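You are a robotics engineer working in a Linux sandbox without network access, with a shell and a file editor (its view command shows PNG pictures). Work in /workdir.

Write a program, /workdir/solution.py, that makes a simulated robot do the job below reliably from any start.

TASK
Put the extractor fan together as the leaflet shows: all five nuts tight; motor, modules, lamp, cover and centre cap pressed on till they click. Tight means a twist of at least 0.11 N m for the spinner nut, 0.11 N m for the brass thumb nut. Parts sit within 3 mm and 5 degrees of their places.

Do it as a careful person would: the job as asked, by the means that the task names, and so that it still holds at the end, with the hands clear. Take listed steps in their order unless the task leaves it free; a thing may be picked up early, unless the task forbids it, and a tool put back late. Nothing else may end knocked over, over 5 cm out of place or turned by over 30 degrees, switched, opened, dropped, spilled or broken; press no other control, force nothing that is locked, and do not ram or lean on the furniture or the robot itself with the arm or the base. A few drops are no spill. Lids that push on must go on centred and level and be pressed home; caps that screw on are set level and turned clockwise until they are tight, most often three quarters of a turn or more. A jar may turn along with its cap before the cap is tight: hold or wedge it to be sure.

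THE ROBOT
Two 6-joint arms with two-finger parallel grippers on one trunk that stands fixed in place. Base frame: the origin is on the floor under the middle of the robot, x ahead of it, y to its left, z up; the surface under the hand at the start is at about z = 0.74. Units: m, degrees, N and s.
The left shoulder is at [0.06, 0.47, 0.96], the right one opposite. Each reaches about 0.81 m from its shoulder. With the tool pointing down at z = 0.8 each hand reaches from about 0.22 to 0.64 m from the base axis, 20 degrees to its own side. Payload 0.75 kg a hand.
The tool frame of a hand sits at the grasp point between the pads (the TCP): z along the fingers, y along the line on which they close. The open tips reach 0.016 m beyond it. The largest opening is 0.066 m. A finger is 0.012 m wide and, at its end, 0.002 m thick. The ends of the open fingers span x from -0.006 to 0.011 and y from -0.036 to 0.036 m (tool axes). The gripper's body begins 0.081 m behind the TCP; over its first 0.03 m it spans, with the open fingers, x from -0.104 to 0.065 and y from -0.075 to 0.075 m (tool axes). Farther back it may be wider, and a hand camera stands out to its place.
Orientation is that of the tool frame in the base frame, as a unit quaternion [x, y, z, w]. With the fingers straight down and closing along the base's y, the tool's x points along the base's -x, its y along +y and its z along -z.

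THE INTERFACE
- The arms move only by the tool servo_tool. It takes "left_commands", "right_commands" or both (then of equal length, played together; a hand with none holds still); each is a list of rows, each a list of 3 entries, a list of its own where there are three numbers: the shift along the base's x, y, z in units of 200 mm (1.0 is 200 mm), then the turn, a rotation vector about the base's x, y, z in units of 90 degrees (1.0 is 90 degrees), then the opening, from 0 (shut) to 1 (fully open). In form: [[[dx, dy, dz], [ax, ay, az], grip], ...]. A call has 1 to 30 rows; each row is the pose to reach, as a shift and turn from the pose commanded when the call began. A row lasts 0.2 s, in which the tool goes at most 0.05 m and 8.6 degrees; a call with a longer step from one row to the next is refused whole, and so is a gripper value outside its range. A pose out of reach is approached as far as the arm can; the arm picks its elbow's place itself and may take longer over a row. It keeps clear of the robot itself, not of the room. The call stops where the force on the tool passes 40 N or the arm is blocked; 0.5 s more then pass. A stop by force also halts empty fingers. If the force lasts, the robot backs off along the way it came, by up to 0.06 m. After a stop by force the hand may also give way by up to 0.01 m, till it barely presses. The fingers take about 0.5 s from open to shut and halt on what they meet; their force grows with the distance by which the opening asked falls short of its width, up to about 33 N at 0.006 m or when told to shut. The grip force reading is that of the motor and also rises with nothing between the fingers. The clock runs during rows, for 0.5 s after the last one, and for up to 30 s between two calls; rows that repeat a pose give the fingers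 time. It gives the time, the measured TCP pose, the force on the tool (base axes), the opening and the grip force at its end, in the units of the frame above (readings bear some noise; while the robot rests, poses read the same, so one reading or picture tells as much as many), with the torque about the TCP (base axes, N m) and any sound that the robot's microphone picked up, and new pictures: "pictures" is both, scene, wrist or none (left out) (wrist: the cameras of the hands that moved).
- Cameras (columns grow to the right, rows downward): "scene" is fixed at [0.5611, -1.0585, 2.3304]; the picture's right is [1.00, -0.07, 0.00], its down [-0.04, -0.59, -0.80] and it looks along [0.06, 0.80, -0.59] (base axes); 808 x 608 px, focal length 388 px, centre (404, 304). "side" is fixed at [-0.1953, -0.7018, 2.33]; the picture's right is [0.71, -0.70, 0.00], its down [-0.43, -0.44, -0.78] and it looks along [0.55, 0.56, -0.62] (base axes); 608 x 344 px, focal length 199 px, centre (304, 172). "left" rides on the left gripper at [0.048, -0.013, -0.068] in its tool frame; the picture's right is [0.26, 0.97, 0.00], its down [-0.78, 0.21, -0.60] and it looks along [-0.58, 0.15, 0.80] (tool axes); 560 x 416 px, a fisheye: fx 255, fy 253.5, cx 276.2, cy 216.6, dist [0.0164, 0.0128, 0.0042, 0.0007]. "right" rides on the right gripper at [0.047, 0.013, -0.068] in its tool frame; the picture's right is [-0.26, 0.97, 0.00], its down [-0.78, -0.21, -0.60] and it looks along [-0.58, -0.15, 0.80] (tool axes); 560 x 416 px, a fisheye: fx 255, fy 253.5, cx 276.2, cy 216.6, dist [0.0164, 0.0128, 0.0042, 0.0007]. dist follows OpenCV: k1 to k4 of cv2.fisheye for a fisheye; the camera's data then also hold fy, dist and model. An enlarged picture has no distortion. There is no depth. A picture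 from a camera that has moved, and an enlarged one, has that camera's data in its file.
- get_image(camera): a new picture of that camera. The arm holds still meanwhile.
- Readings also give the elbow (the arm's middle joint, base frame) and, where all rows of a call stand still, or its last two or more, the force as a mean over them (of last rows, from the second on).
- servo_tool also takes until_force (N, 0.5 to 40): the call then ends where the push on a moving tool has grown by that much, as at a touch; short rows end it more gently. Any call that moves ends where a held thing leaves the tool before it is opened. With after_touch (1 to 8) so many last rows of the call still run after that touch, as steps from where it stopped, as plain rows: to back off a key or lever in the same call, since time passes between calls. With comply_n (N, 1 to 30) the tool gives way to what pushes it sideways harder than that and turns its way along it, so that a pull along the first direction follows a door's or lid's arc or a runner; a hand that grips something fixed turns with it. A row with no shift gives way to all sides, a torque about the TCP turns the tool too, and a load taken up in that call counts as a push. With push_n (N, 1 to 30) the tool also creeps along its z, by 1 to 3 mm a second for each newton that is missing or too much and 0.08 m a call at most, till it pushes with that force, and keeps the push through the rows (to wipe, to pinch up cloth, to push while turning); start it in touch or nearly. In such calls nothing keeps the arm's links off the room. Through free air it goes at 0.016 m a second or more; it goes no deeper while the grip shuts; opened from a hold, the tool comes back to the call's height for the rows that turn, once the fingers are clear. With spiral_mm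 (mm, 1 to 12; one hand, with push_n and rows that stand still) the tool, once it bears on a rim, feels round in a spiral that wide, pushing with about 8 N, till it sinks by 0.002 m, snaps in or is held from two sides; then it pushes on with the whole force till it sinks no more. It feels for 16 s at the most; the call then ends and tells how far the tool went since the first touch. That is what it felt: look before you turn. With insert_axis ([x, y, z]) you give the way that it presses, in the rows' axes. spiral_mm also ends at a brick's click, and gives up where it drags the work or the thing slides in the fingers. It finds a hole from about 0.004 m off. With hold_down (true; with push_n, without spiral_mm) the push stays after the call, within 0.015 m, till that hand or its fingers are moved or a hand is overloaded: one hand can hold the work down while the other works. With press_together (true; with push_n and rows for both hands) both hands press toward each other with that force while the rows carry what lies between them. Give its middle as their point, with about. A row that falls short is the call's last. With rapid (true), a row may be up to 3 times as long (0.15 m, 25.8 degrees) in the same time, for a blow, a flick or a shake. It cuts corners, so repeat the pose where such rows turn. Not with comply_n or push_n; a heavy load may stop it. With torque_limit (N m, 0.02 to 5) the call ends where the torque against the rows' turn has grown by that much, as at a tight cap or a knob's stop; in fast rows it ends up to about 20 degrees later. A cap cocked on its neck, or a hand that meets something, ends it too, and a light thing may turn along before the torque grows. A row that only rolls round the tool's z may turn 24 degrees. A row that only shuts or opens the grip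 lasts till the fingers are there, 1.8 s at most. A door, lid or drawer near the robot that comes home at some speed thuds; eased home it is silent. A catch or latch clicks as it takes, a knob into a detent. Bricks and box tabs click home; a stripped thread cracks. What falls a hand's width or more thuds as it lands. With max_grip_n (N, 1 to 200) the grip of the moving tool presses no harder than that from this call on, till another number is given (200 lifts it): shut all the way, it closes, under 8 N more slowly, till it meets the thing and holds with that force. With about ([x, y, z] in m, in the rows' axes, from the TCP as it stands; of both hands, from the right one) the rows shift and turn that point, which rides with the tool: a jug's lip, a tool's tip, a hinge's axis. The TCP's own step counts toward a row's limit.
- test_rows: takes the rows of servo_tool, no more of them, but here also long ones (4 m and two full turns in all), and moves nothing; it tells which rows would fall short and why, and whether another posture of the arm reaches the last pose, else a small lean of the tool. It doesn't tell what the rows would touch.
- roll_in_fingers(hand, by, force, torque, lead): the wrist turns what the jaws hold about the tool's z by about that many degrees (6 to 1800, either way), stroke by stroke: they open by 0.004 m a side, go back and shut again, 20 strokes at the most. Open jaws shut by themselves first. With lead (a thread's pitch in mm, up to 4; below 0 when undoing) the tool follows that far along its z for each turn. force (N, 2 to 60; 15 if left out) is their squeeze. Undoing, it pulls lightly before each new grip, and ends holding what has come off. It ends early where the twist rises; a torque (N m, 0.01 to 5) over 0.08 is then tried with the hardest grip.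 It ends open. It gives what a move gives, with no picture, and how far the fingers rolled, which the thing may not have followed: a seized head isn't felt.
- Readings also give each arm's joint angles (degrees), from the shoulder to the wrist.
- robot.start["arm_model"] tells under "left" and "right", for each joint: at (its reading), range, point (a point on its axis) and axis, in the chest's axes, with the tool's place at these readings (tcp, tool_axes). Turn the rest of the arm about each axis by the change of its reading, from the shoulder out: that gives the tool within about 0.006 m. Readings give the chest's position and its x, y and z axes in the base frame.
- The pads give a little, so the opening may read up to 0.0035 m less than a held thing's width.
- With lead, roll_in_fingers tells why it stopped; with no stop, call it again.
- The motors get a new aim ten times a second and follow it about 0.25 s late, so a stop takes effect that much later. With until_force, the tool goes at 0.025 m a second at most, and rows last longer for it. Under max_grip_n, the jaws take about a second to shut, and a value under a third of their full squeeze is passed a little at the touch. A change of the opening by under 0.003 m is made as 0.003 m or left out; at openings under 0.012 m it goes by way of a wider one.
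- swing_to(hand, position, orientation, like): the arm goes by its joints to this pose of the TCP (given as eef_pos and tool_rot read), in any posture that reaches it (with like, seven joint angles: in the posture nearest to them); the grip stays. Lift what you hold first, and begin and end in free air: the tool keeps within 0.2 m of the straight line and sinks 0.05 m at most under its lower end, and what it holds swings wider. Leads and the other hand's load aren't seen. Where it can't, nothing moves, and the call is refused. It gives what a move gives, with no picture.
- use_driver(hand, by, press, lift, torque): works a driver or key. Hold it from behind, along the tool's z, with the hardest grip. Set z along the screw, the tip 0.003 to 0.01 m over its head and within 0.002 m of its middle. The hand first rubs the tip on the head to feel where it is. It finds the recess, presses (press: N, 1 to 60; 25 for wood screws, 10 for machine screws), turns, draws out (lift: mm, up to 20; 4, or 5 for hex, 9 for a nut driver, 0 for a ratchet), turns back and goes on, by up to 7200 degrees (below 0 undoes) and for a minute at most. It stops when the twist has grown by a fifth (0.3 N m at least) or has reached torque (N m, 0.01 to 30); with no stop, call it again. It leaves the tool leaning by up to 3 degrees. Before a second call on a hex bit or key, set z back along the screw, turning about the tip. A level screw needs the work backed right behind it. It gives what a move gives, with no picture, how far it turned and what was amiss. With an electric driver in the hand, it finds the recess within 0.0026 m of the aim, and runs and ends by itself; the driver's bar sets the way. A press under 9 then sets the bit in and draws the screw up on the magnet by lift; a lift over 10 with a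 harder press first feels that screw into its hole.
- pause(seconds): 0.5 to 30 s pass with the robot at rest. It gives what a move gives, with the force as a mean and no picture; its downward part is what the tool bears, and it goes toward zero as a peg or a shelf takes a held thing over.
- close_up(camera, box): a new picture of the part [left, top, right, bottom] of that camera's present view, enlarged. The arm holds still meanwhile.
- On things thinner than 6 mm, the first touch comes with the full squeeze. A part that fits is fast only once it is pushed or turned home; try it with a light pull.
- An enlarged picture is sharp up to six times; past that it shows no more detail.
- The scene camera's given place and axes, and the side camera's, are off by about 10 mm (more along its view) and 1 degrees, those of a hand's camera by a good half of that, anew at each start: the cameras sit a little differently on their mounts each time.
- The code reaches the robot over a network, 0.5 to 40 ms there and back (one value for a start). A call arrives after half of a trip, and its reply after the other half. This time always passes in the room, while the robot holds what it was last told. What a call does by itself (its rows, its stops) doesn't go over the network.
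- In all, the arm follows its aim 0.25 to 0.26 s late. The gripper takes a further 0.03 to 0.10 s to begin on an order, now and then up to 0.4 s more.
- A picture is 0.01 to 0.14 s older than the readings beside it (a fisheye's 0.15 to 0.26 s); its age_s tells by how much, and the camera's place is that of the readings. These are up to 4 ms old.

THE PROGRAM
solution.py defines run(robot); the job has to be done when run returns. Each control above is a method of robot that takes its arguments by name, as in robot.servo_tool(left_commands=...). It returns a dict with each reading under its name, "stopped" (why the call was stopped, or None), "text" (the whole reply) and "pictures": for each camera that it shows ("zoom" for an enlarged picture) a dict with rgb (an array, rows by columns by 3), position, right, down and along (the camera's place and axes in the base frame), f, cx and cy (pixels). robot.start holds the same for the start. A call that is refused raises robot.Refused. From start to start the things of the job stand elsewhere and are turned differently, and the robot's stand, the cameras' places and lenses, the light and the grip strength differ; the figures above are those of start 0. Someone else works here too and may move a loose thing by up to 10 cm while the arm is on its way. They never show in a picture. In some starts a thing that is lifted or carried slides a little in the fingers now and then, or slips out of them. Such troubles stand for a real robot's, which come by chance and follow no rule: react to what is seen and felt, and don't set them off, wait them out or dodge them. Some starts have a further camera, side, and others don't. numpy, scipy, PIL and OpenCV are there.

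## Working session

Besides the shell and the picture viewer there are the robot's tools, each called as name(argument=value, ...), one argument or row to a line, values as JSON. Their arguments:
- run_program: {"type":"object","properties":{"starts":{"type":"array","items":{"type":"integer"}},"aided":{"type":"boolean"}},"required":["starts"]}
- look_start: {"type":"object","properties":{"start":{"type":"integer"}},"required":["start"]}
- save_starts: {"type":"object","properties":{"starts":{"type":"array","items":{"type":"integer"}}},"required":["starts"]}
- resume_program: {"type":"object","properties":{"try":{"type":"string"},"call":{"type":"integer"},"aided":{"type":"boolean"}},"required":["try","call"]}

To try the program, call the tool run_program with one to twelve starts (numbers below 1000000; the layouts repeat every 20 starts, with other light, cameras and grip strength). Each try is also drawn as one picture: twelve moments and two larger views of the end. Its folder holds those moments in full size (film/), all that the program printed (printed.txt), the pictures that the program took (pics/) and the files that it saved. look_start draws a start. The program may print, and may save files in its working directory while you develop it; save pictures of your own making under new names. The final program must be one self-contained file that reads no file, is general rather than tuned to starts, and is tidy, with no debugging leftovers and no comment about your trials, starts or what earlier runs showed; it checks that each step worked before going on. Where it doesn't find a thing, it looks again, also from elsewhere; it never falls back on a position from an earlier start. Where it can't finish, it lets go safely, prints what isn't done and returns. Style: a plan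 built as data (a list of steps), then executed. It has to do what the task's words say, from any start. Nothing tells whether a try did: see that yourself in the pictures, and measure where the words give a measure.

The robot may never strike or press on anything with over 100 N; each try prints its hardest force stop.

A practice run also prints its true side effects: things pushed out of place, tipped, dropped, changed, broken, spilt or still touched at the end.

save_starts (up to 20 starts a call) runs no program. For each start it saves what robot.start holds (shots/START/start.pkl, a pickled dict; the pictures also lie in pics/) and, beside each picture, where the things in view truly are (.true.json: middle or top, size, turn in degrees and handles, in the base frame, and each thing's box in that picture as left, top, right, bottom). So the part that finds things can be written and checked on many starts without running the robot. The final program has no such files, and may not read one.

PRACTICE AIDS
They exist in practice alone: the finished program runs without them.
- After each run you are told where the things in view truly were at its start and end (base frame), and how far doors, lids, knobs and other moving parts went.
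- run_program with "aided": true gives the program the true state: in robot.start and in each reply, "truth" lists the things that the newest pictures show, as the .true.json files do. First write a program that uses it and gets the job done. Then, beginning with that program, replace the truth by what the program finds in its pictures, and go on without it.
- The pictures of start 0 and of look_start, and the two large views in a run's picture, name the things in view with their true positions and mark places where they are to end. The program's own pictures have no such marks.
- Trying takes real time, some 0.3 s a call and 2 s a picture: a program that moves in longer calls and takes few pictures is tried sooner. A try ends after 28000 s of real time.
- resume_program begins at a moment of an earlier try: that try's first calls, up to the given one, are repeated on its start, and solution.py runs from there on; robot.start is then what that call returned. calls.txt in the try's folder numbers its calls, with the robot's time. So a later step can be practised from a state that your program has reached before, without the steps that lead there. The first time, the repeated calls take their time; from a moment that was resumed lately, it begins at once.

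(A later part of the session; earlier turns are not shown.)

```bash
cd /workdir; cat src/s5_*.py src/s5b_*.py
```

```text
# ------------------------------------------------------------------------------ free movement

class Terrain:
    """A height map of the things on the table and of the robot's own deck."""

    CORNER, CELL, CELLS = np.array([100.0, -860.0]), 2.0, (440, 860)

    def __init__(self, things):
        heights = np.full(self.CELLS, TABLE, np.float32)
        heights[:int((DECK_FRONT - self.CORNER[0]) / self.CELL)] = DECK_TOP
        for shape, pose in things:
            points = apply(pose, shape.skin)
            gapless = np.full(self.CELLS, TABLE, np.float32)
            np.maximum.at(gapless, self._cells(points), points[:, 2])
            size = int(np.ceil(shape.spacing / self.CELL)) | 1
            heights = np.maximum(heights, cv2.morphologyEx(gapless, cv2.MORPH_CLOSE, np.ones((size, size))))
        self.heights = heights
        self.near = cv2.dilate(heights, cv2.getStructuringElement(cv2.MORPH_ELLIPSE, (3, 3)))
        self.far = cv2.dilate(heights, cv2.getStructuringElement(cv2.MORPH_ELLIPSE, (13, 13)))

    def _cells(self, points):
        cells = ((points[..., :2] - self.CORNER) / self.CELL).astype(int)
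        return np.clip(cells[..., 0], 0, self.CELLS[0] - 1), np.clip(cells[..., 1], 0, self.CELLS[1] - 1)

    def height(self, points):
        return self.heights[self._cells(points)]

    def level_spots(self, points, radius):
        """Which points have nothing but level table or mat within radius."""
        kernel = cv2.getStructuringElement(cv2.MORPH_ELLIPSE, (int(2 * radius / self.CELL) | 1,) * 2)
        high, low = (filter_(self.heights, kernel)[self._cells(points)] for filter_ in (cv2.dilate, cv2.erode))
        return (high - low < 1.5) & (high < TABLE + BOARD_THICKNESS + 0.6)

    def gap(self, poses, points, wide=False):
        """For each pose, how far its lowest point stays above what is under or close beside it."""
        points = apply(poses, points)
        return (points[..., 2] - (self.far if wide else self.near)[self._cells(points)]).min(-1)

    def room(self, poses, opening, wide=False):
        """For each tool pose, the gap under the hand."""
        fingers, body = hand_points(round(opening))
        return np.minimum(self.gap(poses, fingers, wide), self.gap(poses, body, True) - 4)


@lru_cache(maxsize=None)
def hand_points(opening):
    """Points on the fingers and on the rest of the hand, in the tool frame."""
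    fingers, body = Shape(5.0), Shape(19.0)
    for side in (-1, 1):
        fingers.block(finger_wedge(opening, side))
        body.box((-12, 12), side * (opening / 2 + np.array([12, 26])), (-81, -40))
    body.box((35, 62), (-30, 30), (-81, -66))
    body.box((-100, 62), (-72, 72), (-111, -81))
    wrist = Shape(45.0)
    wrist.box((-85, 70), (-60, 60), (-250, -111))
    return np.unique(fingers.skin.round(1), axis=0), np.unique(np.r_[body.skin, wrist.skin].round(1), axis=0)


def route(arm, goal, terrain, margin=14.0):
    """The lowest way to a tool pose that goes up, across and down clear of the terrain, as joint angles."""
    start = arm.tool()
    for level in min(start[2, 3], goal[2, 3]) + np.arange(0, 320, 12):
        above = [move(z=max(0, level - pose[2, 3])) @ pose for pose in (start, goal)]
        first, last = arm.solve(np.array(above))
        samples = np.linspace(first, last, int(np.abs(last - first).max() / (1.5 * DEG)) + 2)
        poses = arm.tool(samples)
        gaps = terrain.room(poses, max(arm.grip, arm.width()), wide=True)
        if arm.load:
            part, held = arm.load
            gaps = np.minimum(gaps, terrain.gap(poses @ held, part.kind.hull, wide=True))
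        if gaps.min() < margin or np.isinf(strain(last)):
            continue
        pace = np.maximum(length(np.diff(poses[:, :3, 3], axis=0)) / 36,
                          length(to_vector(inverse(poses[:-1]) @ poses[1:])[:, 3:]) / (6.5 * DEG))
        legs = [np.linspace(first, last, int(pace.max() * len(pace)) + 2)[1:]]
        if above[0][2, 3] > start[2, 3] + 1:
            legs.insert(0, np.r_[arm.straight(start, above[0], 22), [first]])
        if above[1][2, 3] > goal[2, 3] + 1:
            legs.append(np.r_[[last], arm.straight(above[1], goal, 22)])
        return np.concatenate(legs)
    return None


def travel(arm, goal, terrain):
    path = route(arm, goal, terrain)
    if path is None:
        raise Trouble(f"the {arm.name} hand has no free way")
    arm.follow(path)


def effort(arm, poses):
    """The cost of going to each of the tool poses: an awkward posture and a long way both count."""
    joints = arm.solve(poses)
    return strain(joints) + np.abs(joints - arm.joints()) @ [0.2, 0.2, 0.2, 0.2, 0.2, 0.12]


def viewpoints(arm, point, distance, bearings, slants, rolls):
    """Tool poses that show a point clear of the fingers, from the given bearings and slants off the vertical."""
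    sight = move(*arm.mount()[:3, 3]) @ turn("y", -15 * DEG) @ turn("x", -4 * DEG * arm.side)
    bearing, slant, roll = lattice(bearings, slants, rolls).T
    eyes = move(*point) @ turn("z", bearing) @ turn("y", slant) @ turn("z", roll - bearing) @ move(z=distance)
    return eyes @ DOWN @ inverse(sight)


def go_to_best(arm, poses, costs, terrain, margin=14.0):
    """Travels to the cheapest of the tool poses that is free and can be reached."""
    costs = costs + effort(arm, poses)
    order = np.argsort(costs)[:np.isfinite(costs).sum()]
    for batch in np.array_split(order, len(order) // 60 + 1):
        for index in batch[terrain.room(poses[batch], max(arm.grip, arm.width()), wide=True) > margin][:4]:
            if route(arm, poses[index], terrain) is not None:
                return travel(arm, poses[index], terrain)
    raise Trouble(f"the {arm.name} hand cannot get there")


def go_to_view(arm, terrain, point, distance, bearing=0.0, slant=20.0, roll=None):
    """Takes the camera to a distance from a point, near a bearing off the shoulder's, a slant and a roll (degrees)."""
    home = np.arctan2(*(arm.shoulder[:3, 3] - point)[1::-1])
    bearings, slants = np.arange(-45, 46, 15), np.arange(-15, 31, 5)
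    rolls = np.arange(-180, 180, 30) if roll is None else roll + np.arange(-45, 46, 15)
    poses = viewpoints(arm, point, distance, home + (bearing + bearings) * DEG, (slant + slants) * DEG,
                       home + np.pi + rolls * DEG)
    costs = np.square(lattice(bearings, slants, 0 * rolls if roll is None else rolls - roll) / [30, 15, 40]).sum(1)
    go_to_best(arm, poses, costs, terrain)


def park(arm, terrain):
    poses = arm.shoulder @ move(220, -30 * arm.side, 30) @ turn("z", np.arange(-90, 91, 30) * DEG) @ DOWN
    if length(arm.tool()[:3, 3] - poses[0, :3, 3]) > 60:
        go_to_best(arm, poses, 0.0, terrain)


# -------------------------------------------------------------------------------- calibration

ERROR_SPREAD = np.r_[[1.5 * DEG] * 6, [4.0] * 3, [0.15 * DEG] * 3, [6.0] * 3, [0.6 * DEG] * 3]


def whitener(match, millimetres, degrees):
    """Scales a match's pose error to units of its spread, allowing for what the pictures cannot tell."""
    floor = np.diag(np.square([millimetres] * 3 + [degrees * DEG] * 3))
    return np.linalg.cholesky(inverse(inverse(match.information + 1e-4 * np.eye(6)) + floor)).T


def calibrate(arm, finger_sights, housing_sights, housing=None):
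    """Fits the arm's errors to matches in its camera's frame. Returns the housing's pose and each sight's misfit."""
    joints = np.array([angles for angles, _ in housing_sights]).reshape(-1, 6)
    matches = finger_sights + [match for _, match in housing_sights]
    seen = inverse(np.array([match.pose for match in matches]))
    scales = np.array([whitener(match, 0.3, 0.3) for match in finger_sights]
                      + [whitener(match, 0.15, 0.06) for _, match in housing_sights])

    def housing_pose(values):
        return move(values[18], values[19], TABLE) @ turn("z", values[20])

    def misfits(values):
        mount = arm.mount(values[:18])
        expected = [inverse(mount)] * len(finger_sights)
        if len(joints):
            expected += list(inverse(arm.tool(joints, values[:18]) @ mount) @ housing_pose(values))
        return (scales @ to_vector(seen @ np.array(expected))[..., None])[..., 0]

    spreads = np.r_[ERROR_SPREAD, (1e3, 1e3, 1e3) if housing is None else (0.5, 0.5, 0.2 * DEG)]
    if housing is None:
        housing = arm.tool(joints[-1]) @ arm.mount() @ matches[-1].pose if len(joints) else np.eye(4)
    centre = np.r_[np.zeros(18), housing[:2, 3], heading(housing)]
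    values = np.r_[arm.errors, centre[18:]]
    for tolerance in (1e3, 1e3, 30, 10, 5, 5):
        misfit = misfits(values)
        weight = 1 / np.sqrt(1 + np.square(length(misfit) / tolerance))[:, None]
        jacobian = np.array([((misfits(values + step) - misfit) * weight).ravel() for step in 1e-5 * np.eye(21)]).T / 1e-5
        values = values - np.linalg.solve(jacobian.T @ jacobian + np.diag(spreads ** -2.0),
                                          jacobian.T @ (misfit * weight).ravel() + (values - centre) / spreads ** 2)
    arm.errors = values[:18]
    return housing_pose(values), length(misfits(values))[len(finger_sights):]


def in_camera(view, match):
    return Match(inverse(view.pose) @ match.pose, match.score, match.information)


def sight_fingers(arm, opening, reach):
    """Where the camera sees its own fingers, or None."""
    arm.set_grip(opening, rest=3)
    tool = arm.tool()
    view = arm.look(tool[:3, 3], 62)
    view.screens = []
    shape = fingers_shape(round(arm.width()))
    offsets = lattice(*[spread(-reach, reach, 2.0)] * 3)
    poses = [sweep(view, shape, [tool], part, 2.0, 1)[0] for part in np.array_split(offsets, 6)]
    match = max((fit([view], shape, pose, 3.0, (pose, [9, 9, 9] + [0.02] * 3)) for pose in poses), key=lambda m: m.score)
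    return in_camera(view, match) if match.score > 0.3 else None


HOUSING_SEEN = 0.48
FLAT = np.array([50, 50, 0.07, 0.0007, 0.0007, 1])


def search_housing(view, shape, centre, radius):
    """Looks for the housing at any heading within radius of a point of the table."""
    found = []
    for x, y, _ in disc(radius, 90.0):
        poses = move(centre[0] + x, centre[1] + y, TABLE) @ turn("z", around(45))
        found += sweep(view, shape, poses, disc(66, 6.0), 6.0, 2, samples=150)
    rough = sorted((fit([view], shape, pose, 8.0) for pose in found), key=lambda match: -match.score)
    poses = [match.pose @ turn("z", angle) for match in rough[:2] for angle in (0, -0.05, 0.05)]
    poses += [rough[0].pose @ move(DUCT_X) @ turn("z", angle) @ move(-DUCT_X) for angle in around(4)[1:]]
    return best_fit([view], shape, poses, 8.0)


def refind_housing(view, shape, pose, radius, prior=None):
    """Fits the housing where it is expected, then within radius of there."""
    match = fit([view], shape, pose, 4.0, prior)
    if match.score < HOUSING_SEEN + 0.05:
        poses = pose @ turn("z", np.arange(-8, 9, 2) * DEG)
        found = sweep(view, shape, poses, disc(radius, 2.5, (-6, 0, 6)), 2.5, 4, 200, screened=True)
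        match = max(match, best_fit([view], shape, found, 5.0, prior), key=lambda found: found.score)
    return jiggle([view], shape, match, 3.5, HOUSING_SEEN, prior)


def search_flat(view, shape, centre, radius, headings):
    """Looks for a large thing that stands flat on the table."""
    poses = move(centre[0], centre[1], TABLE) @ turn("z", headings)
    found = sweep(view, shape, poses, disc(radius, 9.0), 9.0, 6, samples=200, peaks=2)
    return max((fit([view], shape, pose, 14.0, (pose, FLAT)) for pose in found), key=lambda match: match.score)


# ------------------------------------------------------------------------------ finding parts

def resting_poses(kind, point, terrain):
    """The ways in which a part may rest with its middle over a point or lean on a step there, in groups."""
    rim = compass(24)
    under, near, far = (terrain.height(point + rim * radius) for radius in (1, 7, min(kind.radius, 45) + 5))
    spins = turn("z", np.arange(0, 360 / kind.symmetry, np.clip(600 / kind.radius, 6, 12)) * DEG if kind.symmetry else [0])
    faces = turn("z", [0, np.pi / 2] if kind.symmetry == 2 else [0])
    attitudes = {UPRIGHT: spins, LYING: products(turn("z", around(24)), turn("x", LYING) @ faces),
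                 UPSIDE_DOWN: turn("x", np.pi) @ spins}
    levels = [np.median(under)] + [level for level in (near.min(), near.max()) if abs(level - np.median(under)) > 5]
    groups = [(attitudes[rest], level) for rest in kind.rests for level in levels]
    if 5 < np.ptp(far) < 15:
        x, y, _ = (far - far.mean()) @ rim
        uphill = turn("z", np.arctan2(y, x))
        leans = np.array([0.4, 0.75]) * min(np.arctan2(12, kind.radius), 45 * DEG)
        groups.append((products(uphill @ turn("y", -leans) @ inverse(uphill), spins), far.min()))
    groups = [(poses @ move(z=-kind.waist), level) for poses, level in groups]
    return [move(point[0], point[1], level - apply(poses, kind.hull)[..., 2].min(1)) @ poses for poses, level in groups]


def tidied(kind, pose):
    """A measured pose with a slight lean taken out and, for a round part, with its x axis level."""
    axis = pose[:3, 2]
    rest = min(kind.rests, key=lambda rest: abs(lean(pose) - rest))
    tidy = from_vector(np.r_[0, 0, 0, unit([-axis[1], axis[0], 0]) * (rest - lean(pose))])
    if abs(lean(pose) - rest) < min(6 * DEG, 1.5 / kind.radius):
        pose = move(*kind.middle(pose)) @ tidy @ move(*-kind.middle(pose)) @ pose
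    if not kind.symmetry:
        across = pose[2, :2] if length(pose[2, :2]) > 1e-3 else pose[1, :2]
        pose = pose @ turn("z", np.arctan2(-across[0], across[1]))
    return pose


def mark_evidence(view, kind, pose):
    """From 1 where the ring on a part's end shows, to -1 where it should but does not; 0 where one cannot tell."""
    radius, z, tolerance = kind.mark
    centre = pose @ move(z=z)
    facing = unit((inverse(centre) @ view.pose)[:3, 3])[2] * np.sign(z - kind.waist)
    rings = [apply(centre, compass(32) * (radius + share * tolerance)) for share in (-1, 1, 3)]
    shown = view.shows(rings[1])
    if facing < 0.3 or tolerance * view.scale(centre[:3, 3]) < 1.2 or shown.mean() < 0.6:
        return 0.0
    across, beside = np.median(length(np.diff([view.sample(view.lab, ring[shown]) for ring in rings], axis=0)), axis=1)
    return np.clip((across - 1.3 * beside - 3) / 2.5, -1, 1) * min(1, (facing - 0.3) / 0.2)


def rate(view, kind, match, whole=True):
    """Weighs a match's score by the part's paint and mark, by what is out of sight and by how likely its lean is."""
    eye = (inverse(match.pose) @ view.pose)[:3, 3]
    score = match.score * (1.0 if lean(match.pose) < 50 * DEG else 0.93)
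    if kind.mark:
        score *= 1 + 0.3 * (mark_evidence(view, kind, match.pose) - max(mark_evidence(view, kind, kind.flipped(match.pose)), 0))
    for index, (points, (paint, _, _, needed)) in enumerate(zip(kind.patches, kind.coats)):
        facing = points[~kind.shape.hides(points, eye)]
        facing = apply(match.pose, facing * [0.9, 0.9, 1])
        shown = facing[view.shows(facing)]
        if index == 0 and whole:
            score *= np.sqrt(len(shown) / max(len(facing), 1))
        if len(shown) > 0.1 * len(points):
            score *= 0.2 + 0.8 * min(1, view.painted(paint, shown).mean() / needed)
    return Match(match.pose, score, match.information)


def examine(view, kind, groups, radius, expected=None):
    """The best match of a part within radius of the poses; each group of them gets its chance.

    With an expected pose the best match is shaken and turned over, and the end that was up is taken as the likelier.
    """
    def fitted(pose, reach):
        return rate(view, kind, fit([view], kind.shape, pose, reach, (pose, [25, 25, 2, 0.06, 0.06, 1], move(*kind.middle(pose)))))

    def worth(match):
        return match.score * (1.12 if expected is not None and match.pose[:3, 2] @ expected[:3, 2] > 0.7 else 1)

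    step = np.clip(kind.radius / 8, 1.3, 3.0)
    found = []
    for poses in groups:
        found += sweep(view, kind.shape, poses, disc(radius, step), step, 3, 70, 2 if len(poses) < 3 else 1, screened=True)
    found += [kind.flipped(pose) for pose in found if abs(lean(pose) - LYING) < 0.1]
    best = max((fitted(pose, 1.5 * step) for pose in found), key=worth)
    if expected is not None:
        best = max([best] + [fitted(move(*offset) @ best.pose, step) for offset in np.r_[np.eye(3), -np.eye(3)] * step], key=worth)
        if UPSIDE_DOWN in kind.rests:
            best = max(best, fitted(kind.flipped(best.pose), 1.0), key=worth)
    return best


def spot(view, kinds, terrain, zone, known):
    """Candidates for the kinds of parts in a zone (x and y range), from patches of their paint: (kind, match) pairs.

    The places of the known parts, with their shadows, are left out.
    """
    cell = 2.5
    xs, ys = (np.arange(low, high, cell) for low, high in zone)
    points = lattice(xs, ys, [0.0])
    points[:, 2] = terrain.height(points)
    shown = view.shows(points + [0, 0, 10]) & (length(points - view.pose[:3, 3]) < 480)
    for part in known:
        shown &= length((points - part.kind.middle(part.pose))[:, :2]) > part.kind.core + 4
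    candidates = []
    for kind in kinds:
        patch = np.zeros(len(points), np.float32)
        tops = points[shown] + [0, 0, min(0.7 * kind.height, 28)]
        patch[shown] = np.mean([view.painted(paint, tops) for paint, *_ in kind.coats], axis=0)
        size = min(kind.radius, 50) / cell
        narrow, wide = (cv2.GaussianBlur(patch.reshape(len(xs), len(ys)), (0, 0), share * size) for share in (0.55, 1.3))
        blobs = (narrow - 0.7 * wide).ravel()
        for _ in range(6 if kind in (NUT, SPINNER) else 3):
            if blobs.max() < 0.08:
                break
            point = points[blobs.argmax()]
            blobs[length(points - point) < 1.5 * kind.radius] = 0
            candidates.append((kind, examine(view, kind, resting_poses(kind, point, terrain), 8 + 0.35 * kind.radius)))
    return candidates
```

```bash
cd /workdir; cat src/s6_*.py src/s7_*.py
```

```text
# ------------------------------------------------------------------------------------- bench

@dataclass(eq=False)
class Part:
    kind: Kind
    pose: np.ndarray = None     # where it was last seen or held
    lost: bool = True
    seat: np.ndarray = None     # its pose in the housing's frame once it has been let go there
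    done: bool = False
    mishaps: tuple = ()         # tool poses from which taking it has failed


PART_SURE, PART_SEEN, PART_THERE = 0.56, 0.36, 0.3
CALIBRATION_VIEWS = ((260, 0, 25, 0), (230, 50, 35, -50), (230, -50, 35, 60), (200, 0, 12, 100), (300, 0, 45, -20),
                     (220, 0, 15, -100))


class Bench:
    """The table as the robot knows it, and the looking that keeps this up to date."""

    def __init__(self, robot, kinds):
        self.link = Link(robot)
        self.arms = [Arm(self.link, name) for name in ("left", "right")]
        self.housing = None
        self.leaflet = (ROOM_FOR_LEAFLET, move(z=TABLE))
        self.boards = {}
        self.parts = [Part(kind) for kind in kinds]
        self.decoys = []        # kinds and places at which a part was believed to be, but could not be had

    def holder(self, part):
        return next((arm for arm in self.arms if arm.load and arm.load[0] is part), None)

    def loose(self):
        return [part for part in self.parts if not part.lost and part.seat is None and not self.holder(part)]

    def front(self):
        """The x up to which the table is known to reach."""
        return min(pose[0, 3] for pose in self.boards.values()) - 170

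    def assembly(self, without=None):
        """The shape of the housing with what has been put on it."""
        shape = Shape(HOUSING.spacing)
        shape.add(HOUSING, np.eye(4), edged=True)
        for part in self.parts:
            if part.seat is not None and part is not without:
                shape.add(part.kind.shape, part.seat, edged=part.kind in (GRILLE, COVER))
        return shape

    def things(self, without=None):
        """Shapes and poses of what stands on the table, without a part or the HOUSING."""
        things = [self.leaflet] + [(BOARD, on_table(pose)) for pose in self.boards.values()]
        things += [(part.kind.shape, part.pose) for part in self.loose() if part is not without]
        if self.housing is not None and without is not HOUSING:
            things.append((self.assembly(without), on_table(self.housing)))
        return things

    def terrain(self, without=None):
        return Terrain(self.things(without))

    def high_terrain(self):
        """The terrain with room for things that may be anywhere."""
        return Terrain(self.things() + [(ROOM_FOR_PARTS, move(z=TABLE))])

    def use(self, arm):
        """Gets the other arm out of the way."""
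        park(self.arms[arm is self.arms[0]], self.high_terrain())
        return arm

    def nearest_arm(self, point):
        return min(self.arms, key=lambda arm: length(arm.shoulder[:3, 3] - point))

    def look(self, arm, point, radius, without=None):
        """A view in which the known things, but for one, count as blocking the sight."""
        view = arm.look(point, radius)
        view.screens += [(shape, pose) for shape, pose in self.things(without)
                         if shape not in (BOARD, ROOM_FOR_LEAFLET) and length(pose[:3, 3] - point) < radius + 260]
        if arm.load and arm.load[0] is not without:
            view.screens.append((arm.load[0].kind.shape, arm.tool() @ arm.load[1]))
        return view

    def calibrate(self, side):
        """Measures an arm's errors on its fingers and on the housing; the second arm takes on the first one's frame."""
        arm, terrain = self.use(self.arms[side]), self.high_terrain()
        fingers = {}
        for bearing, aside in ((0, 0), (25, 70), (-25, -70), (0, 0)):
            centre = np.array([440, aside, TABLE]) if self.housing is None else self.housing[:3, 3]
            go_to_view(arm, terrain, centre + [0, 0, 30], 400, bearing, 20, 0)
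            for opening in (24, WIDEST):
                sight = fingers.get(opening) or sight_fingers(arm, opening, 5 if fingers else 16)
                if sight:
                    fingers[opening] = sight
                    calibrate(arm, list(fingers.values()), [])
            arm.set_grip(WIDEST, rest=0)
            sights = self._sight_housing(arm, terrain, centre, list(fingers.values())) if fingers else []
            if len(sights) < 5:
                continue
            housing, misfits = calibrate(arm, list(fingers.values()), sights)
            if (misfits > 25).sum() > 1:
                continue
            if self.housing is not None:
                gap = inverse(self.housing) @ housing
                if length(gap[:3, 3]) < 40 and abs(heading(gap)) < 4 * DEG:
                    housing, _ = calibrate(arm, list(fingers.values()), sights, self.housing)
            self.housing = housing
            return
        raise Trouble("the housing was not seen well enough")

    @staticmethod
    def _sight_housing(arm, terrain, centre, fingers):
        """Matches the housing from several sides, calibrating along the way."""
        view = arm.look(centre + [0, 0, 30], 250)
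        match = search_housing(view, HOUSING, centre, 130)
        if match.score < HOUSING_SEEN - 0.08:
            return []
        sights = [(arm.joints(), in_camera(view, match))]
        for place in CALIBRATION_VIEWS:
            housing, _ = calibrate(arm, fingers, sights)
            go_to_view(arm, terrain, housing[:3, 3] + [0, 0, 30], *place)
            view = arm.look(housing[:3, 3] + [0, 0, 30], 135)
            match = refind_housing(view, HOUSING, housing, 25)
            if match.score < HOUSING_SEEN:
                match = search_housing(view, HOUSING, housing[:3, 3], 95)
            if match.score > HOUSING_SEEN:
                sights.append((arm.joints(), in_camera(view, match)))
        return sights

    def find_leaflet(self):
        """Finds the leaflet's stand; failing that, room is left for it all along the back of the table."""
        arm = self.use(self.arms[0])
        point = np.array([700, self.housing[1, 3] + 30, TABLE + 100])
        for bearing, roll in ((-45, 45), (-60, 0), (-30, -30)):
            go_to_view(arm, self.high_terrain(), point, 440, bearing, 50, roll)
            view = arm.look(point, 320).without_print()
            match = search_flat(view, LEAFLET, point + [30, 0, 0], 190, np.arange(-20, 21, 4) * DEG)
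            if match.score > 0.4:
                self.leaflet = (LEAFLET, on_table(match.pose))
                return

    def find_board(self, side):
        """Finds the board on an arm's side, and takes its mat as the camera's measure of colour."""
        arm = self.use(self.arms[side])
        point = np.array([420, 0.8 * self.housing[1, 3] + 330 * arm.side, TABLE + BOARD_THICKNESS])
        for bearing, slant in ((0, 10), (40, 25), (-40, 25), (90, 15)):
            go_to_view(arm, self.high_terrain(), point, 400, bearing, slant)
            view = arm.look(point, 300)
            match = search_flat(view, BOARD, point, 160, around(45, np.pi))
            if match.score > 0.33:
                self.boards[side] = match.pose
                mat = apply(match.pose, lattice(spread(-120, 120, 8), spread(-120, 120, 8), [BOARD_THICKNESS]))
                arm.neutral = arm.neutral + np.median(view.sample(view.tones(), mat[view.shows(mat)]), axis=0)
                return
        raise Trouble(f"the {arm.name} board was not found")

    def find_housing(self, arm):
        """Measures the housing again from some way off, wherever it is by now."""
        self.use(arm)
        shape, centre = self.assembly(), self.housing[:3, 3] + [0, 0, 30]
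        for distance, bearing, radius in ((240, 0, 150), (330, 35, 240), (330, -35, 240), (420, 0, 320)):
            go_to_view(arm, self.high_terrain(), centre, distance, bearing, 25)
            view = self.look(arm, centre, radius, without=HOUSING)
            match = refind_housing(view, shape, self.housing, 25, (on_table(self.housing), FLAT))
            if match.score < HOUSING_SEEN:
                match = search_housing(view, shape, centre, radius - 55)
            if match.score > HOUSING_SEEN - 0.04:
                self.housing = match.pose
                return
        raise Trouble("the housing was not found again")

    def find_parts(self):
        """Looks at one stretch of the table after another until the lost parts are found."""
        wanted = [part for part in self.parts if part.lost]
        xs, ys = np.arange(self.front() - 10, 670, 10.0), np.arange(-680, 681, 10.0)
        points = lattice(xs, ys, [TABLE + 15])
        interest = self._interest(points, wanted).astype(np.float32)
        ground, terrain = self.terrain(), self.high_terrain()
        candidates, scores, arm = [], {}, None
        for count in range(22):
            worth = cv2.GaussianBlur(interest.reshape(len(xs), len(ys)), (0, 0), 5, borderType=cv2.BORDER_CONSTANT).ravel()
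            point = points[(worth * (np.where(points[:, 1] * arm.side > 0, 1, 0.2) if arm else 1)).argmax()]
            arm = self.use(self.nearest_arm(point))
            arm.grip = WIDEST
            go_to_view(arm, terrain, point, 280, (0, 40, -40)[count % 3] * (count > 7 or len(wanted) < 3), 18)
            view = self.look(arm, point, 155)
            kinds = {part.kind for part in wanted if scores.get(part, 0) <= PART_SURE + 0.1}
            zone = ((max(xs[0], point[0] - 230), point[0] + 230), (point[1] - 230, point[1] + 230))
            known = self.loose() + [part for part in wanted if scores.get(part, 0) > PART_SURE + 0.1]
            candidates += spot(view, sorted(kinds, key=lambda kind: kind.name), ground, zone, known)
            shown = view.shows(points).reshape(len(xs), len(ys)).astype(np.uint8)
            interest *= 1 - 0.9 * cv2.erode(shown, np.ones((5, 5))).ravel()
            interest *= 1 - 0.5 * np.exp(-np.square(length(points - point) / 50))
            scores = self._assign(wanted, candidates)
            if min(scores.values()) > max(PART_SURE - 0.02 * max(count - 3 - len(wanted) // 2, 0), PART_SEEN):
                break
        for part in wanted:
            part.lost = scores[part] < PART_SEEN

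    def _interest(self, points, wanted):
        """How likely it is that a wanted part lies at each point."""
        interest = np.full(len(points), 0.01)
        for part in wanted:
            if part.pose is not None:
                interest += np.exp(-0.5 * np.square(length(points[:, :2] - part.pose[:2, 3]) / 75))
        for board in self.boards.values():
            beyond = (np.abs(apply(inverse(board), points)[:, :2]) - [135, 150]).max(1)
            interest += np.clip((75 - beyond) / 40, 0, 1) * (1 if any(part.pose is None for part in wanted) else 0.03)
        return interest

    def _assign(self, wanted, candidates):
        """Gives each wanted part the best candidate that overlaps nothing surer; returns the scores."""
        def worth(entry):
            kind, middle = entry[0], entry[0].middle(entry[1].pose)
            on_housing = (np.abs(inverse(self.housing) @ np.r_[middle, 1])[:2] < [108, 80]).all()
            misled = sum(other is kind and length(middle - place) < 15 for other, place in self.decoys)
            return entry[1].score * 0.75 ** (int(on_housing) + int(middle[0] < self.front() + 10) + min(misled, 2))

        taken = [(part.kind, part.pose) for part in self.loose()]
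        scores = dict.fromkeys(wanted, 0.0)
        for kind, match in sorted(candidates, key=worth, reverse=True):
            part = next((part for part in wanted if part.kind is kind and not scores[part]), None)
            apart = all(length((kind.middle(match.pose) - other.middle(pose))[:2]) > 0.85 * (kind.core + other.core)
                        for other, pose in taken)
            if part and apart and worth((kind, match)) >= PART_SEEN:
                scores[part], part.pose = worth((kind, match)), tidied(kind, match.pose)
                taken.append((kind, match.pose))
        return scores

    def measure_loose(self, arm, part):
        """Measures a loose part from close by; it is lost if it is not there."""
        kind, middle = part.kind, part.kind.middle(part.pose)
        view = self.look(arm, middle, kind.radius + 24, without=part)
        match = examine(view, kind, [part.pose[None]] + resting_poses(kind, middle, self.terrain(part)), 15, part.pose)
        if match.score < PART_THERE:
            self.doubt(part)
        else:
            part.pose = tidied(kind, match.pose)

    def doubt(self, part):
        """Has a part looked for anew, with less trust in what was taken for it."""
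        part.lost = True
        self.decoys.append((part.kind, part.kind.middle(part.pose)))

    def view_end(self, part):
        """Looks at a lying part from its nearer end, to tell which end is its top."""
        middle = part.kind.middle(part.pose)
        arm = self.use(self.nearest_arm(middle))
        bearing = np.arctan2(*part.pose[1::-1, 2]) - np.arctan2(*(arm.shoulder[:3, 3] - middle)[1::-1])
        arm.grip = WIDEST
        try:
            go_to_view(arm, self.terrain(), middle, 135, wrapped(bearing, np.pi) / DEG, 50)
        except Trouble:
            go_to_view(arm, self.terrain(), middle, 170, 0, 30)
        self.measure_loose(arm, part)

    def measure_held(self, arm):
        """Measures the part in the fingers, and the housing under it; tells whether the housing was where expected."""
        part, held = arm.load
        kind, tool = part.kind, arm.tool()
        view = self.look(arm, (tool @ held)[:3, 3], max(65, kind.radius + 15), without=HOUSING)
        view.screens.pop()
        poses = tool @ PAD @ turn("y", np.arange(-14, 15, 7) * DEG) @ inverse(PAD) @ held
        offsets = lattice(spread(-8, 8, 0.8), [-0.8, 0, 0.8], spread(-8, 8, 0.8)) @ tool[:3, :3].T
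        found = sweep(view, kind.shape, poses, offsets, 0.8, 8, peaks=3, screened=True)
        matches = [fit([view], kind.shape, pose, 1.5, (pose, [2, 2, 2, 0.03, 0.03, 0.05])) for pose in [tool @ held] + found]
        match = max(matches, key=lambda match: match.score + 0.03 * (match is matches[0]))
        if match.score > 0.3:
            arm.load = (part, inverse(tool) @ match.pose)
        view.screens.append((kind.shape, tool @ arm.load[1]))
        return self.measure_housing(view)

    def measure_housing(self, view, without=None):
        """Measures the housing close to where it was; tells whether it was there."""
        match = refind_housing(view, self.assembly(without), self.housing, 12, (on_table(self.housing), FLAT))
        if match.score > HOUSING_SEEN - 0.08:
            self.housing = match.pose
        return match.score > HOUSING_SEEN - 0.08

    def measure_seated(self, arm, part, reach):
        """The pose in the housing's frame of a part that is up to reach above its seat, or None if it is not there."""
        kind = part.kind
        view = self.look(arm, kind.middle(self.housing @ part.seat), max(65, kind.radius + 15), without=HOUSING)
        view.screens.append((kind.shape, self.housing @ part.seat))
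        if not self.measure_housing(view, part):
            raise Trouble("the housing is not where it was")
        view.screens[-1] = (self.assembly(part), self.housing)
        poses = self.housing @ part.seat @ turn("z", around(12, 72 * DEG) if kind is IMPELLER else [0])
        found = sweep(view, kind.shape, poses, disc(1, 1, np.arange(-2, reach + 2)), 1.0, 3, peaks=3, screened=True)
        match = max((rate(view, kind, fit([view], kind.shape, pose, 2.0, (pose, [0.2, 0.2, 9, 0.02, 0.02, 1])), False)
                     for pose in [poses[0]] + found), key=lambda match: match.score)
        return inverse(self.housing) @ match.pose if match.score > PART_SEEN else None


# ------------------------------------------------------------------------------------- grasps

PAD = move(z=FINGERTIP - 3)
STANDOFF = 38.0
GAP_TO_TAKE, GAP_TO_LET_GO = 14.0, 9.0


@dataclass
class Grasps:
    """Ways to hold a kind of part: tool poses in its frame, with what tells them apart."""
    poses: np.ndarray
    widths: np.ndarray
    pitches: np.ndarray     # of the tool, off the part's axis
    lifts: np.ndarray       # how much less deep than usual the part sits between the fingers


@lru_cache(maxsize=None)
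def grasps_of(kind):
    """Holds on the sides at several pitches and, for a part that may lie, holds on its two ends."""
    if kind in (SENSOR, TIMER, COVER):
        sides = [(90 * DEG + k * np.pi / 2, kind.widths[k % 2]) for k in range(4) if kind.widths[k % 2]]
    else:
        sides = [(angle, kind.widths[0]) for angle in around(20)]
    pitches = [10, 20, 28] + [36, 44, 52, 70, 90, 110] * (LYING in kind.rests) + [128, 136, 144, 170] * (UPSIDE_DOWN in kind.rests)
    rows = lattice(np.arange(len(sides)), np.r_[0, pitches, np.negative(pitches)] * DEG, [0, 2], [0])
    if LYING in kind.rests and kind.height < 40:
        rows = np.r_[rows, lattice(np.arange(len(sides)), [LYING], [0], [-90 * DEG, 90 * DEG])]
    side, pitch, lift, roll = rows.T
    azimuth, width = np.array(sides)[side.astype(int)].T
    height = np.where(np.abs(pitch) < 30 * DEG, kind.tips + 3, np.where(roll, kind.height / 2, kind.waist))
    pad = inverse(PAD @ move(np.where(pitch == 0, 1.0, 2.5), 0, lift))
    poses = move(z=height) @ turn("z", azimuth) @ turn("y", pitch) @ turn("z", roll) @ DOWN @ pad
    return Grasps(poses, np.where(roll, kind.height, width), pitch, lift)


def hand_costs(arm, poses, openings, terrain, least=0.3):
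    """How awkward it is to put the open hand at each pose; infinite where it cannot go or would touch something."""
    costs = np.where(lean(DOWN @ poses) < 58 * DEG, strain(arm.solve(poses)), np.inf)
    for way_in in (poses @ move(z=-STANDOFF), move(z=60) @ poses):
        costs += 0.3 * strain(arm.solve(way_in))
    openings = np.minimum(np.broadcast_to(openings, costs.shape), WIDEST)
    for opening in np.unique(openings):
        some = np.flatnonzero(np.isfinite(costs) & (openings == opening))
        for batch in np.array_split(some, len(some) // 400 + 1):
            fingers, body = hand_points(round(opening))
            tight, loose = terrain.gap(poses[batch], fingers), terrain.gap(poses[batch], body, True)
            costs[batch] += np.where((tight < least) | (loose < 3), np.inf, np.clip(1 - loose / 20, 0, 1))
            costs[batch] += np.clip(-terrain.gap(poses[batch], fingers, True) / 10, 0, 0.6)
    return costs


def reach_costs(arm, points):
    """How awkward it is to work at points with the fingers straight down."""
    offset = points - arm.shoulder[:3, 3]
    poses = move(*np.moveaxis(points, -1, 0)) @ turn("z", np.arctan2(offset[..., 1], offset[..., 0])) @ DOWN @ inverse(PAD)
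    far = 0.3 * np.square(np.clip(length(offset[..., :2]) / 100 - 4.8, 0, None))
    return strain(arm.solve(poses)) + 0.3 * strain(arm.solve(move(z=65) @ poses)) + far


# ------------------------------------------------------------------------------ fine movement

def miss(arm, goal, tip):
    """Shift and turn, in the base's axes, that a point of the hand lacks from where a tool pose would put it."""
    now, wanted = arm.tool() @ tip, goal @ tip
    return np.r_[wanted[:3, 3] - now[:3, 3], to_vector(wanted @ inverse(now))[3:]]


def glide(arm, goal, step=12.0):
    """Moves the hand along a straight line."""
    arm.follow(arm.straight(arm.tool(), goal, step), rest=1)


def settle(arm, goal, tip, sideways, above):
    """Lowers a point of the hand to within the given distances beside and above its place; tells if that worked."""
    for _ in range(9):
        error = miss(arm, goal, tip)
        if length(error[:2]) < sideways and error[2] > -above:
            return True
        if error[2] > 0.5:
            return False
        error[2] = min(0.55 * (error[2] + 0.4 * above), -0.3)
        arm.nudge(error, tip)
    return False


def centre(arm, goal, sideways):
    """Takes out small misses of the fingertips from a tool pose."""
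    for _ in range(5):
        error = miss(arm, goal, PAD)
        if error[2] > 2:
            glide(arm, move(z=2) @ goal)
        elif length(error[:2]) > sideways or error[2] < -1.2:
            arm.nudge(np.r_[0.8 * error[:2], min(0.55 * error[2], 0), 0.5 * error[3:5], 0], PAD)
        else:
            return


def descend(arm, goal, tip, force, step):
    """Lowers a point of the hand along the vertical through its place, until the force is met or it is 4 mm past it."""
    for _ in range(25):
        error = miss(arm, goal, tip)
        if arm.push() > force or error[2] > 4:
            return
        drift = error[:2] * np.clip(1 - 0.5 / max(length(error[:2]), 1e-3), 0, 1)
        arm.nudge(np.r_[0.6 * drift, -np.clip(-error[2] / 2, 2.0, step), 0.4 * error[3:]], tip)


def approach(arm, goal, width):
    """Goes from a short way off to a tool pose, with the fingers open around something of that width."""
    arm.grip = min(width + GAP_TO_TAKE, WIDEST)
    waypoints = [arm.tool(), goal @ move(z=-26), goal @ move(z=-7)]
    arm.follow(np.concatenate([arm.straight(start, end, 10.0) for start, end in zip(waypoints, waypoints[1:])]), rest=1)
    settle(arm, goal, PAD, 1.2, 1.2)


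def grab(arm, goal, width):
    approach(arm, goal, width)
    arm.set_grip(0, rest=3)
    if not grips(arm, width):
        let_go(arm, width)
        raise Trouble(f"the {arm.name} hand missed its hold")


def grips(arm, width):
    return -4.5 < arm.width() - width < 2.5


def let_go(arm, width):
    """Opens the fingers a little with the hand at rest, and draws them back."""
    arm.load = None
    opening = max(width, arm.width()) + GAP_TO_LET_GO
    if arm.push() > 15:
        arm.relax()
    arm.grip = min(opening, WIDEST)
    arm.relax()
    glide(arm, arm.tool() @ move(z=-45))
```

```bash
cd /workdir; sed -n 1,300p src/s8_*.py
```

```text
# ------------------------------------------------------------------------------------ fitting

@dataclass
class Thread:
    pitch: float
    span: float         # how far above its seat the nut takes the thread
    torque: float       # N m


@dataclass(eq=False)
class Fitting:
    """How one part goes on the housing."""
    kind: Kind
    seat: np.ndarray    # in the housing's frame
    entry: float        # how far above its seat the part first meets what takes it
    clicks: bool = False
    thread: Thread = None
    hover: float = 22.0

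    def inside(self):
        """The height above the seat below which the part has surely found its way in."""
        return self.thread.span + 1.6 if self.thread else self.entry - 2.8

    def steepest_grasp(self):
        return (21 if self.clicks or self.kind is GRILLE else 1 if self.thread else 11) * DEG


@dataclass
class Hold:
    """A planned grasp, and the pose in which the part is to be put down again if it cannot go on from there."""
    arm: Arm
    tool: np.ndarray
    width: float
    relay: np.ndarray = None


HARDEST_PRESS = 34.0
RELAY_COST, NO_HANDOVER = 1.2, 7.0
STROKE = 160 * DEG
TORQUE_MET, SLIPPED = "the torque grew", "left the tool"


def off_plate(housings, points):
    """For each pose of the housing, how far each point lies outside its base plate."""
    return length(np.clip(np.abs(apply(inverse(housings), points)[..., :2]) - [108, 80], 0, None))


class Fitter(Bench):
    """Moves the housing and the parts."""

    def __init__(self, robot, fittings):
        super().__init__(robot, [fitting.kind for fitting in fittings])
        self.to_do = list(fittings)
        for arm in self.arms:
            arm.reset_aim()

    def _free_spots(self, terrain, radius):
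        """Points on the table and on the mats with level room around them."""
        spots = lattice(np.arange(self.front() + radius - 10, 560, 20), np.arange(-560, 561, 20), [0.0])
        spots[:, 2] = terrain.height(spots)
        return spots[terrain.level_spots(spots, radius)]

    def _handover_costs(self, housings):
        """For each pose of the housing, the cost of passing a part to the other hand by way of the table."""
        spots = self._free_spots(self.terrain(HOUSING), 38)
        costs = RELAY_COST + sum(reach_costs(arm, spots) for arm in self.arms)
        spots, costs = spots[np.isfinite(costs)], costs[np.isfinite(costs)]
        return np.where(off_plate(housings, spots) > 55, costs, NO_HANDOVER).min(1, initial=NO_HANDOVER)

    def _work_costs(self, housings, fittings):
        """For each pose of the housing, the cost of the fittings; also the part that is best for the first of them."""
        handover, total, chosen = self._handover_costs(housings), 0.0, {}
        for kind in {fitting.kind for fitting in fittings}:
            seats = np.array([fitting.seat for fitting in fittings if fitting.kind is kind])
            points = (housings @ (seats @ move(z=kind.tips + 3))[:, None])[..., :3, 3]
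            reach = {arm: reach_costs(arm, points) for arm in self.arms}
            crowding = np.square(np.clip(apply(inverse(self.leaflet[1]), points)[..., 0] + 220, 0, None) / 50)
            table = {}
            for part in self.parts:
                if part.kind is kind and not part.done:
                    own = self.holder(part) or part.pose is not None and self.nearest_arm(part.pose[:3, 3])
                    costs = np.min([reach[arm] + handover * (own not in (arm, False)) for arm in self.arms], axis=0)
                    table[part] = np.minimum(costs, 20) + crowding * (self.leaflet[0] is LEAFLET)
            orders = list(permutations(table, len(seats)))
            costs = np.array([sum(table[part][index] for index, part in enumerate(order)) for order in orders])
            total, chosen[kind] = total + costs.min(0), orders[costs[:, 0].argmin()][0]
        return total, chosen[fittings[0].kind]

    def bring_housing(self, count=None):
        """Slides the housing to where the arms reach the seats of the next fittings well."""
        for _ in range(5):
            others = self.terrain(HOUSING)
            poses, distances, way_to = self._slides(others)
            costs = self._work_costs(poses, self.to_do[:count])[0] + distances / 500 + 0.5 * (distances > 0)
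            costs += 0.2 * self._work_costs(poses, self.to_do)[0] if count else 0
            for part in self.loose():
                costs += 0.6 * np.clip(1 - (off_plate(poses, part.pose[None, :3, 3])[:, 0] - part.kind.core) / 35, 0, 1)
            drag = self._plan_drag(way_to(costs.argmin()), others) if distances[costs.argmin()] else None
            if drag is None:
                return
            self._drag(*drag)

    def _room_for_housing(self, poses, terrain, margin):
        plate = lattice(spread(-108 - margin, 108 + margin, 9), spread(-80 - margin, 80 + margin, 9), [0])
        rim = plate[(np.abs(plate[:, :2]) > [108 + margin - 1, 80 + margin - 1]).any(1)]
        free = (terrain.gap(poses, rim) > -2) & (apply(poses, rim)[..., 0].min(1) > self.front() + margin - 15)
        return free & (off_plate(poses, np.reshape([part.pose[:3, 3] for part in self.loose()], (-1, 3))) > 0).all(1)

    def _slides(self, terrain):
        """The poses that the housing can be slid to, how far off they are, and a function that gives the way to one."""
        here = on_table(self.housing)
        axes = [np.union1d(np.arange(0, low - now, -15), np.arange(0, high - now, 15)) for now, low, high in
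                ((here[0, 3], min(280, here[0, 3] - 1), 520), (here[1, 3], -330, 330))] + [around(36)]
        nodes = lattice(*axes)
        poses = move(nodes[:, 0], nodes[:, 1]) @ here @ turn("z", nodes[:, 2])
        grid = np.arange(len(nodes)).reshape([len(axis) for axis in axes])
        beside = np.array([np.roll(grid, step, (0, 1, 2)).ravel() for step in lattice(*[[-1, 0, 1]] * 3) if step.any()])
        changes = nodes[beside] - nodes
        roomy, free = (self._room_for_housing(poses, terrain, margin) for margin in (12, 1))
        steps = np.hypot(length(changes[..., :2]), 110 * wrapped(changes[..., 2]))
        steps *= np.where(free & (length(changes[..., :2]) < 25), np.where(roomy, 1, 6), np.inf)
        distances = np.where(length(nodes) == 0, 0, np.inf)
        for _ in range(45):
            distances = np.minimum(distances, (distances[beside] + steps).min(0))
        reached = np.flatnonzero(np.isfinite(distances))

        def way_to(index):
            way = [reached[index]]
            while distances[way[-1]] > 0:
                way.append(beside[(distances[beside[:, way[-1]]] + steps[:, way[-1]]).argmin(), way[-1]])
            x, y, angle = nodes[way[::-1]].T
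            way = np.pad(np.repeat(np.c_[x, y, np.unwrap(angle)], 2, axis=0), ((3, 3), (0, 0)), "edge")
            x, y, angle = np.mean([way[k:len(way) - 4 + k] for k in range(5)], axis=0).T
            return move(x, y) @ here @ turn("z", angle)

        return poses[reached], distances[reached], way_to

    def _holds_on_housing(self, arm, terrain):
        """Tool poses in the housing's frame, widths and costs, for holds on the duct's wall or on the cover."""
        cover = next((part for part in self.parts if part.kind is COVER and part.seat is not None), None)
        if cover:
            poses, width = cover.seat @ grasps_of(COVER).poses, COVER.widths[0]
        else:
            angle, side, pitch = lattice(around(18), [-90 * DEG, 90 * DEG], np.arange(-30, 31, 10) * DEG).T
            poses = move(DUCT_X, 0, 50) @ turn("z", angle) @ move(51.65) @ turn("z", side) @ turn("y", pitch) @ DOWN @ inverse(PAD)
            width = 3.5
        costs = hand_costs(arm, self.housing @ poses, width + GAP_TO_TAKE + 4, terrain)
        costs += lean(DOWN @ poses) + length(poses[:, :2, 3]) / 100
        return poses[np.isfinite(costs)], width, costs[np.isfinite(costs)]

    def _plan_drag(self, way, terrain):
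        """The hold by which the housing can best be slid along a way, or along the most of it; None if there is none."""
        options = []
        for arm in self.arms:
            poses, width, costs = self._holds_on_housing(arm, self.terrain())
            for pose, cost in zip(poses, costs):
                tools = way @ pose
                joints = arm.solve(tools)
                steps = strain(joints) + 0.3 * strain(arm.solve(tools @ move(z=-50)))
                steps[1:][np.abs(np.diff(joints, axis=0)).max(1) > 20 * DEG] = np.inf
                steps[terrain.room(tools, 20, wide=True) < 8] = np.inf
                rest = np.arange(len(way))[::-1]
                totals = cost + np.maximum.accumulate(steps) + 3 * (rest > 0) + 0.3 * rest
                if totals.argmin() > 3 and np.isfinite(totals.min()):
                    options.append((totals.min(), (arm, pose, width, way[:totals.argmin() + 1])))
        return min(options, key=lambda option: option[0])[1] if options else None

    def _drag(self, arm, hold, width, way):
        self.use(arm).grip = WIDEST
        travel(arm, self.housing @ hold @ move(z=-STANDOFF - 20), self.terrain())
        view = self.look(arm, (self.housing @ hold)[:3, 3], 110, without=HOUSING)
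        if self.measure_housing(view) and length(self.housing[:3, 3] - way[0, :3, 3]) < 15:
            grab(arm, self.housing @ hold, width)
            try:
                arm.follow(arm.solve(move(z=2) @ way[1:] @ hold))
            finally:
                self.housing = on_table(arm.tool() @ inverse(hold))
                let_go(arm, width + 6)
        arm.grip = WIDEST
        self.find_housing(arm)

    def _seat_costs(self, arm, fitting, holds, widths, terrain):
        """The costs of the hand at a fitting's seat, for each heading of the part and each hold, with those seats."""
        seats = fitting.seat @ (MOTOR if fitting.kind is IMPELLER else fitting.kind).spins
        costs = hand_costs(arm, products(self.housing @ seats, holds), np.tile(widths + GAP_TO_LET_GO, len(seats)), terrain, -1.0)
        return costs.reshape(len(seats), -1), seats

    def _plan_hold(self, part, fitting, relays):
        """The best grasp with which a part can go on, or else one with which it can be put down in a better way."""
        grasps, terrain = grasps_of(part.kind), self.terrain(part)
        tools = part.pose @ grasps.poses
        picks, options = {}, []
        for arm in self.arms:
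            picks[arm] = hand_costs(arm, tools, grasps.widths + GAP_TO_TAKE, terrain) + 0.2 * grasps.lifts
            picks[arm] += 0.5 * effort(arm, tools) + np.square(lean(DOWN @ tools))
            for mishap in part.mishaps:
                picks[arm] += 2 * np.exp(-np.square(length(to_vector(inverse(mishap) @ tools) / ([40] * 3 + [0.6] * 3))))
            direct = np.flatnonzero((np.abs(grasps.pitches) < fitting.steepest_grasp()) & np.isfinite(picks[arm]))
            direct = direct[np.argsort((picks[arm] + 1.5 * np.abs(grasps.pitches))[direct])[:60]]
            if len(direct):
                costs = self._seat_costs(arm, fitting, grasps.poses[direct], grasps.widths[direct], terrain)[0].min(0)
                costs += (picks[arm] + 1.5 * np.abs(grasps.pitches))[direct]
                options.append((costs.min(), Hold(arm, tools[direct[costs.argmin()]], grasps.widths[direct[costs.argmin()]])))
        detour = RELAY_COST + 2 + 4 * relays
        families = np.c_[grasps.pitches, grasps.lifts, grasps.widths]
        for rest in part.kind.rests:
            if min((cost for cost, _ in options), default=np.inf) < (np.inf if rest else detour):
                break
            for arm in self.arms:
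                for family in np.unique(families[np.isfinite(picks[arm])], axis=0):
                    index = np.where((families == family).all(1), picks[arm], np.inf).argmin()
                    cost, relay = self._plan_relay(arm, fitting, grasps.poses[index], grasps.widths[index], rest, terrain)
                    options.append((cost + picks[arm][index] + detour, Hold(arm, tools[index], grasps.widths[index], relay)))
        cost, hold = min(options, key=lambda option: option[0], default=(np.inf, None))
        if np.isinf(cost):
            raise Trouble(f"no hand can take the {part.kind.name}")
        return hold

    def _plan_relay(self, arm, fitting, hold, width, rest, terrain):
        """The cost and pose of the best way to put a held part down at a lean, so that it can be taken better from there.

        An upright part is to be taken from above by a hand that reaches its seat, any other one at a slant that turns it.
        """
        kind = fitting.kind
        below = np.arctan2(hold[1, 2], hold[0, 2])
        attitude = turn("y", rest) @ turn("z", (wrapped(below, np.pi / 2) if kind.symmetry else 0) - below)
        attitude = move(z=-apply(attitude, kind.hull)[:, 2].min()) @ attitude
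        if lean(DOWN @ attitude @ hold) > 55 * DEG:
            return np.inf, None
        spots = self._free_spots(terrain, kind.radius + (24 if kind.radius < 40 else 8))
        middle = kind.middle(attitude)
        frames = products(move(*spots.T), turn("z", around(12)))
        poses = frames @ move(-middle[0], -middle[1]) @ attitude
        onward = frames @ move(z=middle[2] + 2) @ turn("y", 45 * DEG if rest else 0) @ turn("z", [[0], [np.pi]]) @ DOWN @ inverse(PAD)
        seat = (self.housing @ fitting.seat @ move(z=kind.tips + 3))[:3, 3]
        best = (np.inf, None)
        for taker in [arm] if rest else self.arms:
            costs = strain(taker.solve(onward)).min(0) + 0.3 * effort(arm, poses @ hold) + np.square(lean(DOWN @ attitude @ hold))
            costs += np.repeat(reach_costs(taker, spots) + length(spots - seat) / 500, 12)
            costs += 0 if rest else min(reach_costs(taker, seat), 9)
            order = np.argsort(costs)[:min(np.isfinite(costs).sum(), 400)]
            costs = costs[order] + hand_costs(arm, poses[order] @ hold, width + GAP_TO_LET_GO, terrain)
            costs += np.min([hand_costs(taker, tools[order], kind.widths[0] + GAP_TO_TAKE, terrain) for tools in onward], axis=0)
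            if len(order) and costs.min() < best[0]:
                best = (costs.min(), poses[order[costs.argmin()]])
        return best

    def _take(self, part, fitting):
        """Gets a part into a hand that can put it on, by way of the table if it must be turned or passed across."""
        looks, relays, end_known = 0, 0, False
        for _ in range(18):
            if part.lost:
                self.find_parts()
                looks, end_known = 0, False
                if part.lost:
                    raise Trouble(f"the {part.kind.name} was not found")
            try:
                if part.kind.mark and abs(lean(part.pose) - LYING) < 35 * DEG and not end_known:
                    self.view_end(part)
                    end_known = True
                    continue
                hold = self._plan_hold(part, fitting, relays)
            except Trouble:
                self.doubt(part)
                raise
            arm = self.use(hold.arm)
            away = inverse(hold.tool @ move(z=-STANDOFF)) @ arm.tool()
            try:
                if not looks or length(away[:3, 3]) > 14 or length(to_vector(away)[3:]) > (12 if looks < 3 else 25) * DEG:
                    arm.grip, looks = WIDEST, looks + 1
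                    travel(arm, hold.tool @ move(z=-STANDOFF), self.terrain())
                    self.measure_loose(arm, part)
                    continue
                grab(arm, hold.tool, hold.width)
            except Trouble:
                part.mishaps += (hold.tool,)
                raise
            x, _, z = (inverse(arm.tool()) @ hold.tool @ PAD)[:3, 3] - PAD[:3, 3]
            arm.load = (part, move(x, 0, z) @ inverse(hold.tool) @ part.pose)
            if hold.relay is None:
                return arm
            self._put_down(arm, hold.relay)
            looks, relays, end_known = 0, relays + 1, True
        raise Trouble(f"the {part.kind.name} could not be taken")

    def _carry(self, arm, goal):
        """Takes the held part to a tool pose."""
        width = arm.width()
        travel(arm, goal, self.terrain())
        if arm.width() < width - 4:
            raise Trouble(f"the {arm.load[0].kind.name} slipped out")

    def _put_down(self, arm, pose):
        part, held = arm.load
        goal = pose @ inverse(held)
        self._carry(arm, move(z=16) @ goal)
        glide(arm, move(z=5) @ goal, 5.0)
        descend(arm, goal, PAD, arm.touch_force() - 1, 2.0)
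        part.pose = move(*(arm.tool() @ held - pose)[:2, 3]) @ pose
        let_go(arm, arm.width() + 2)
```

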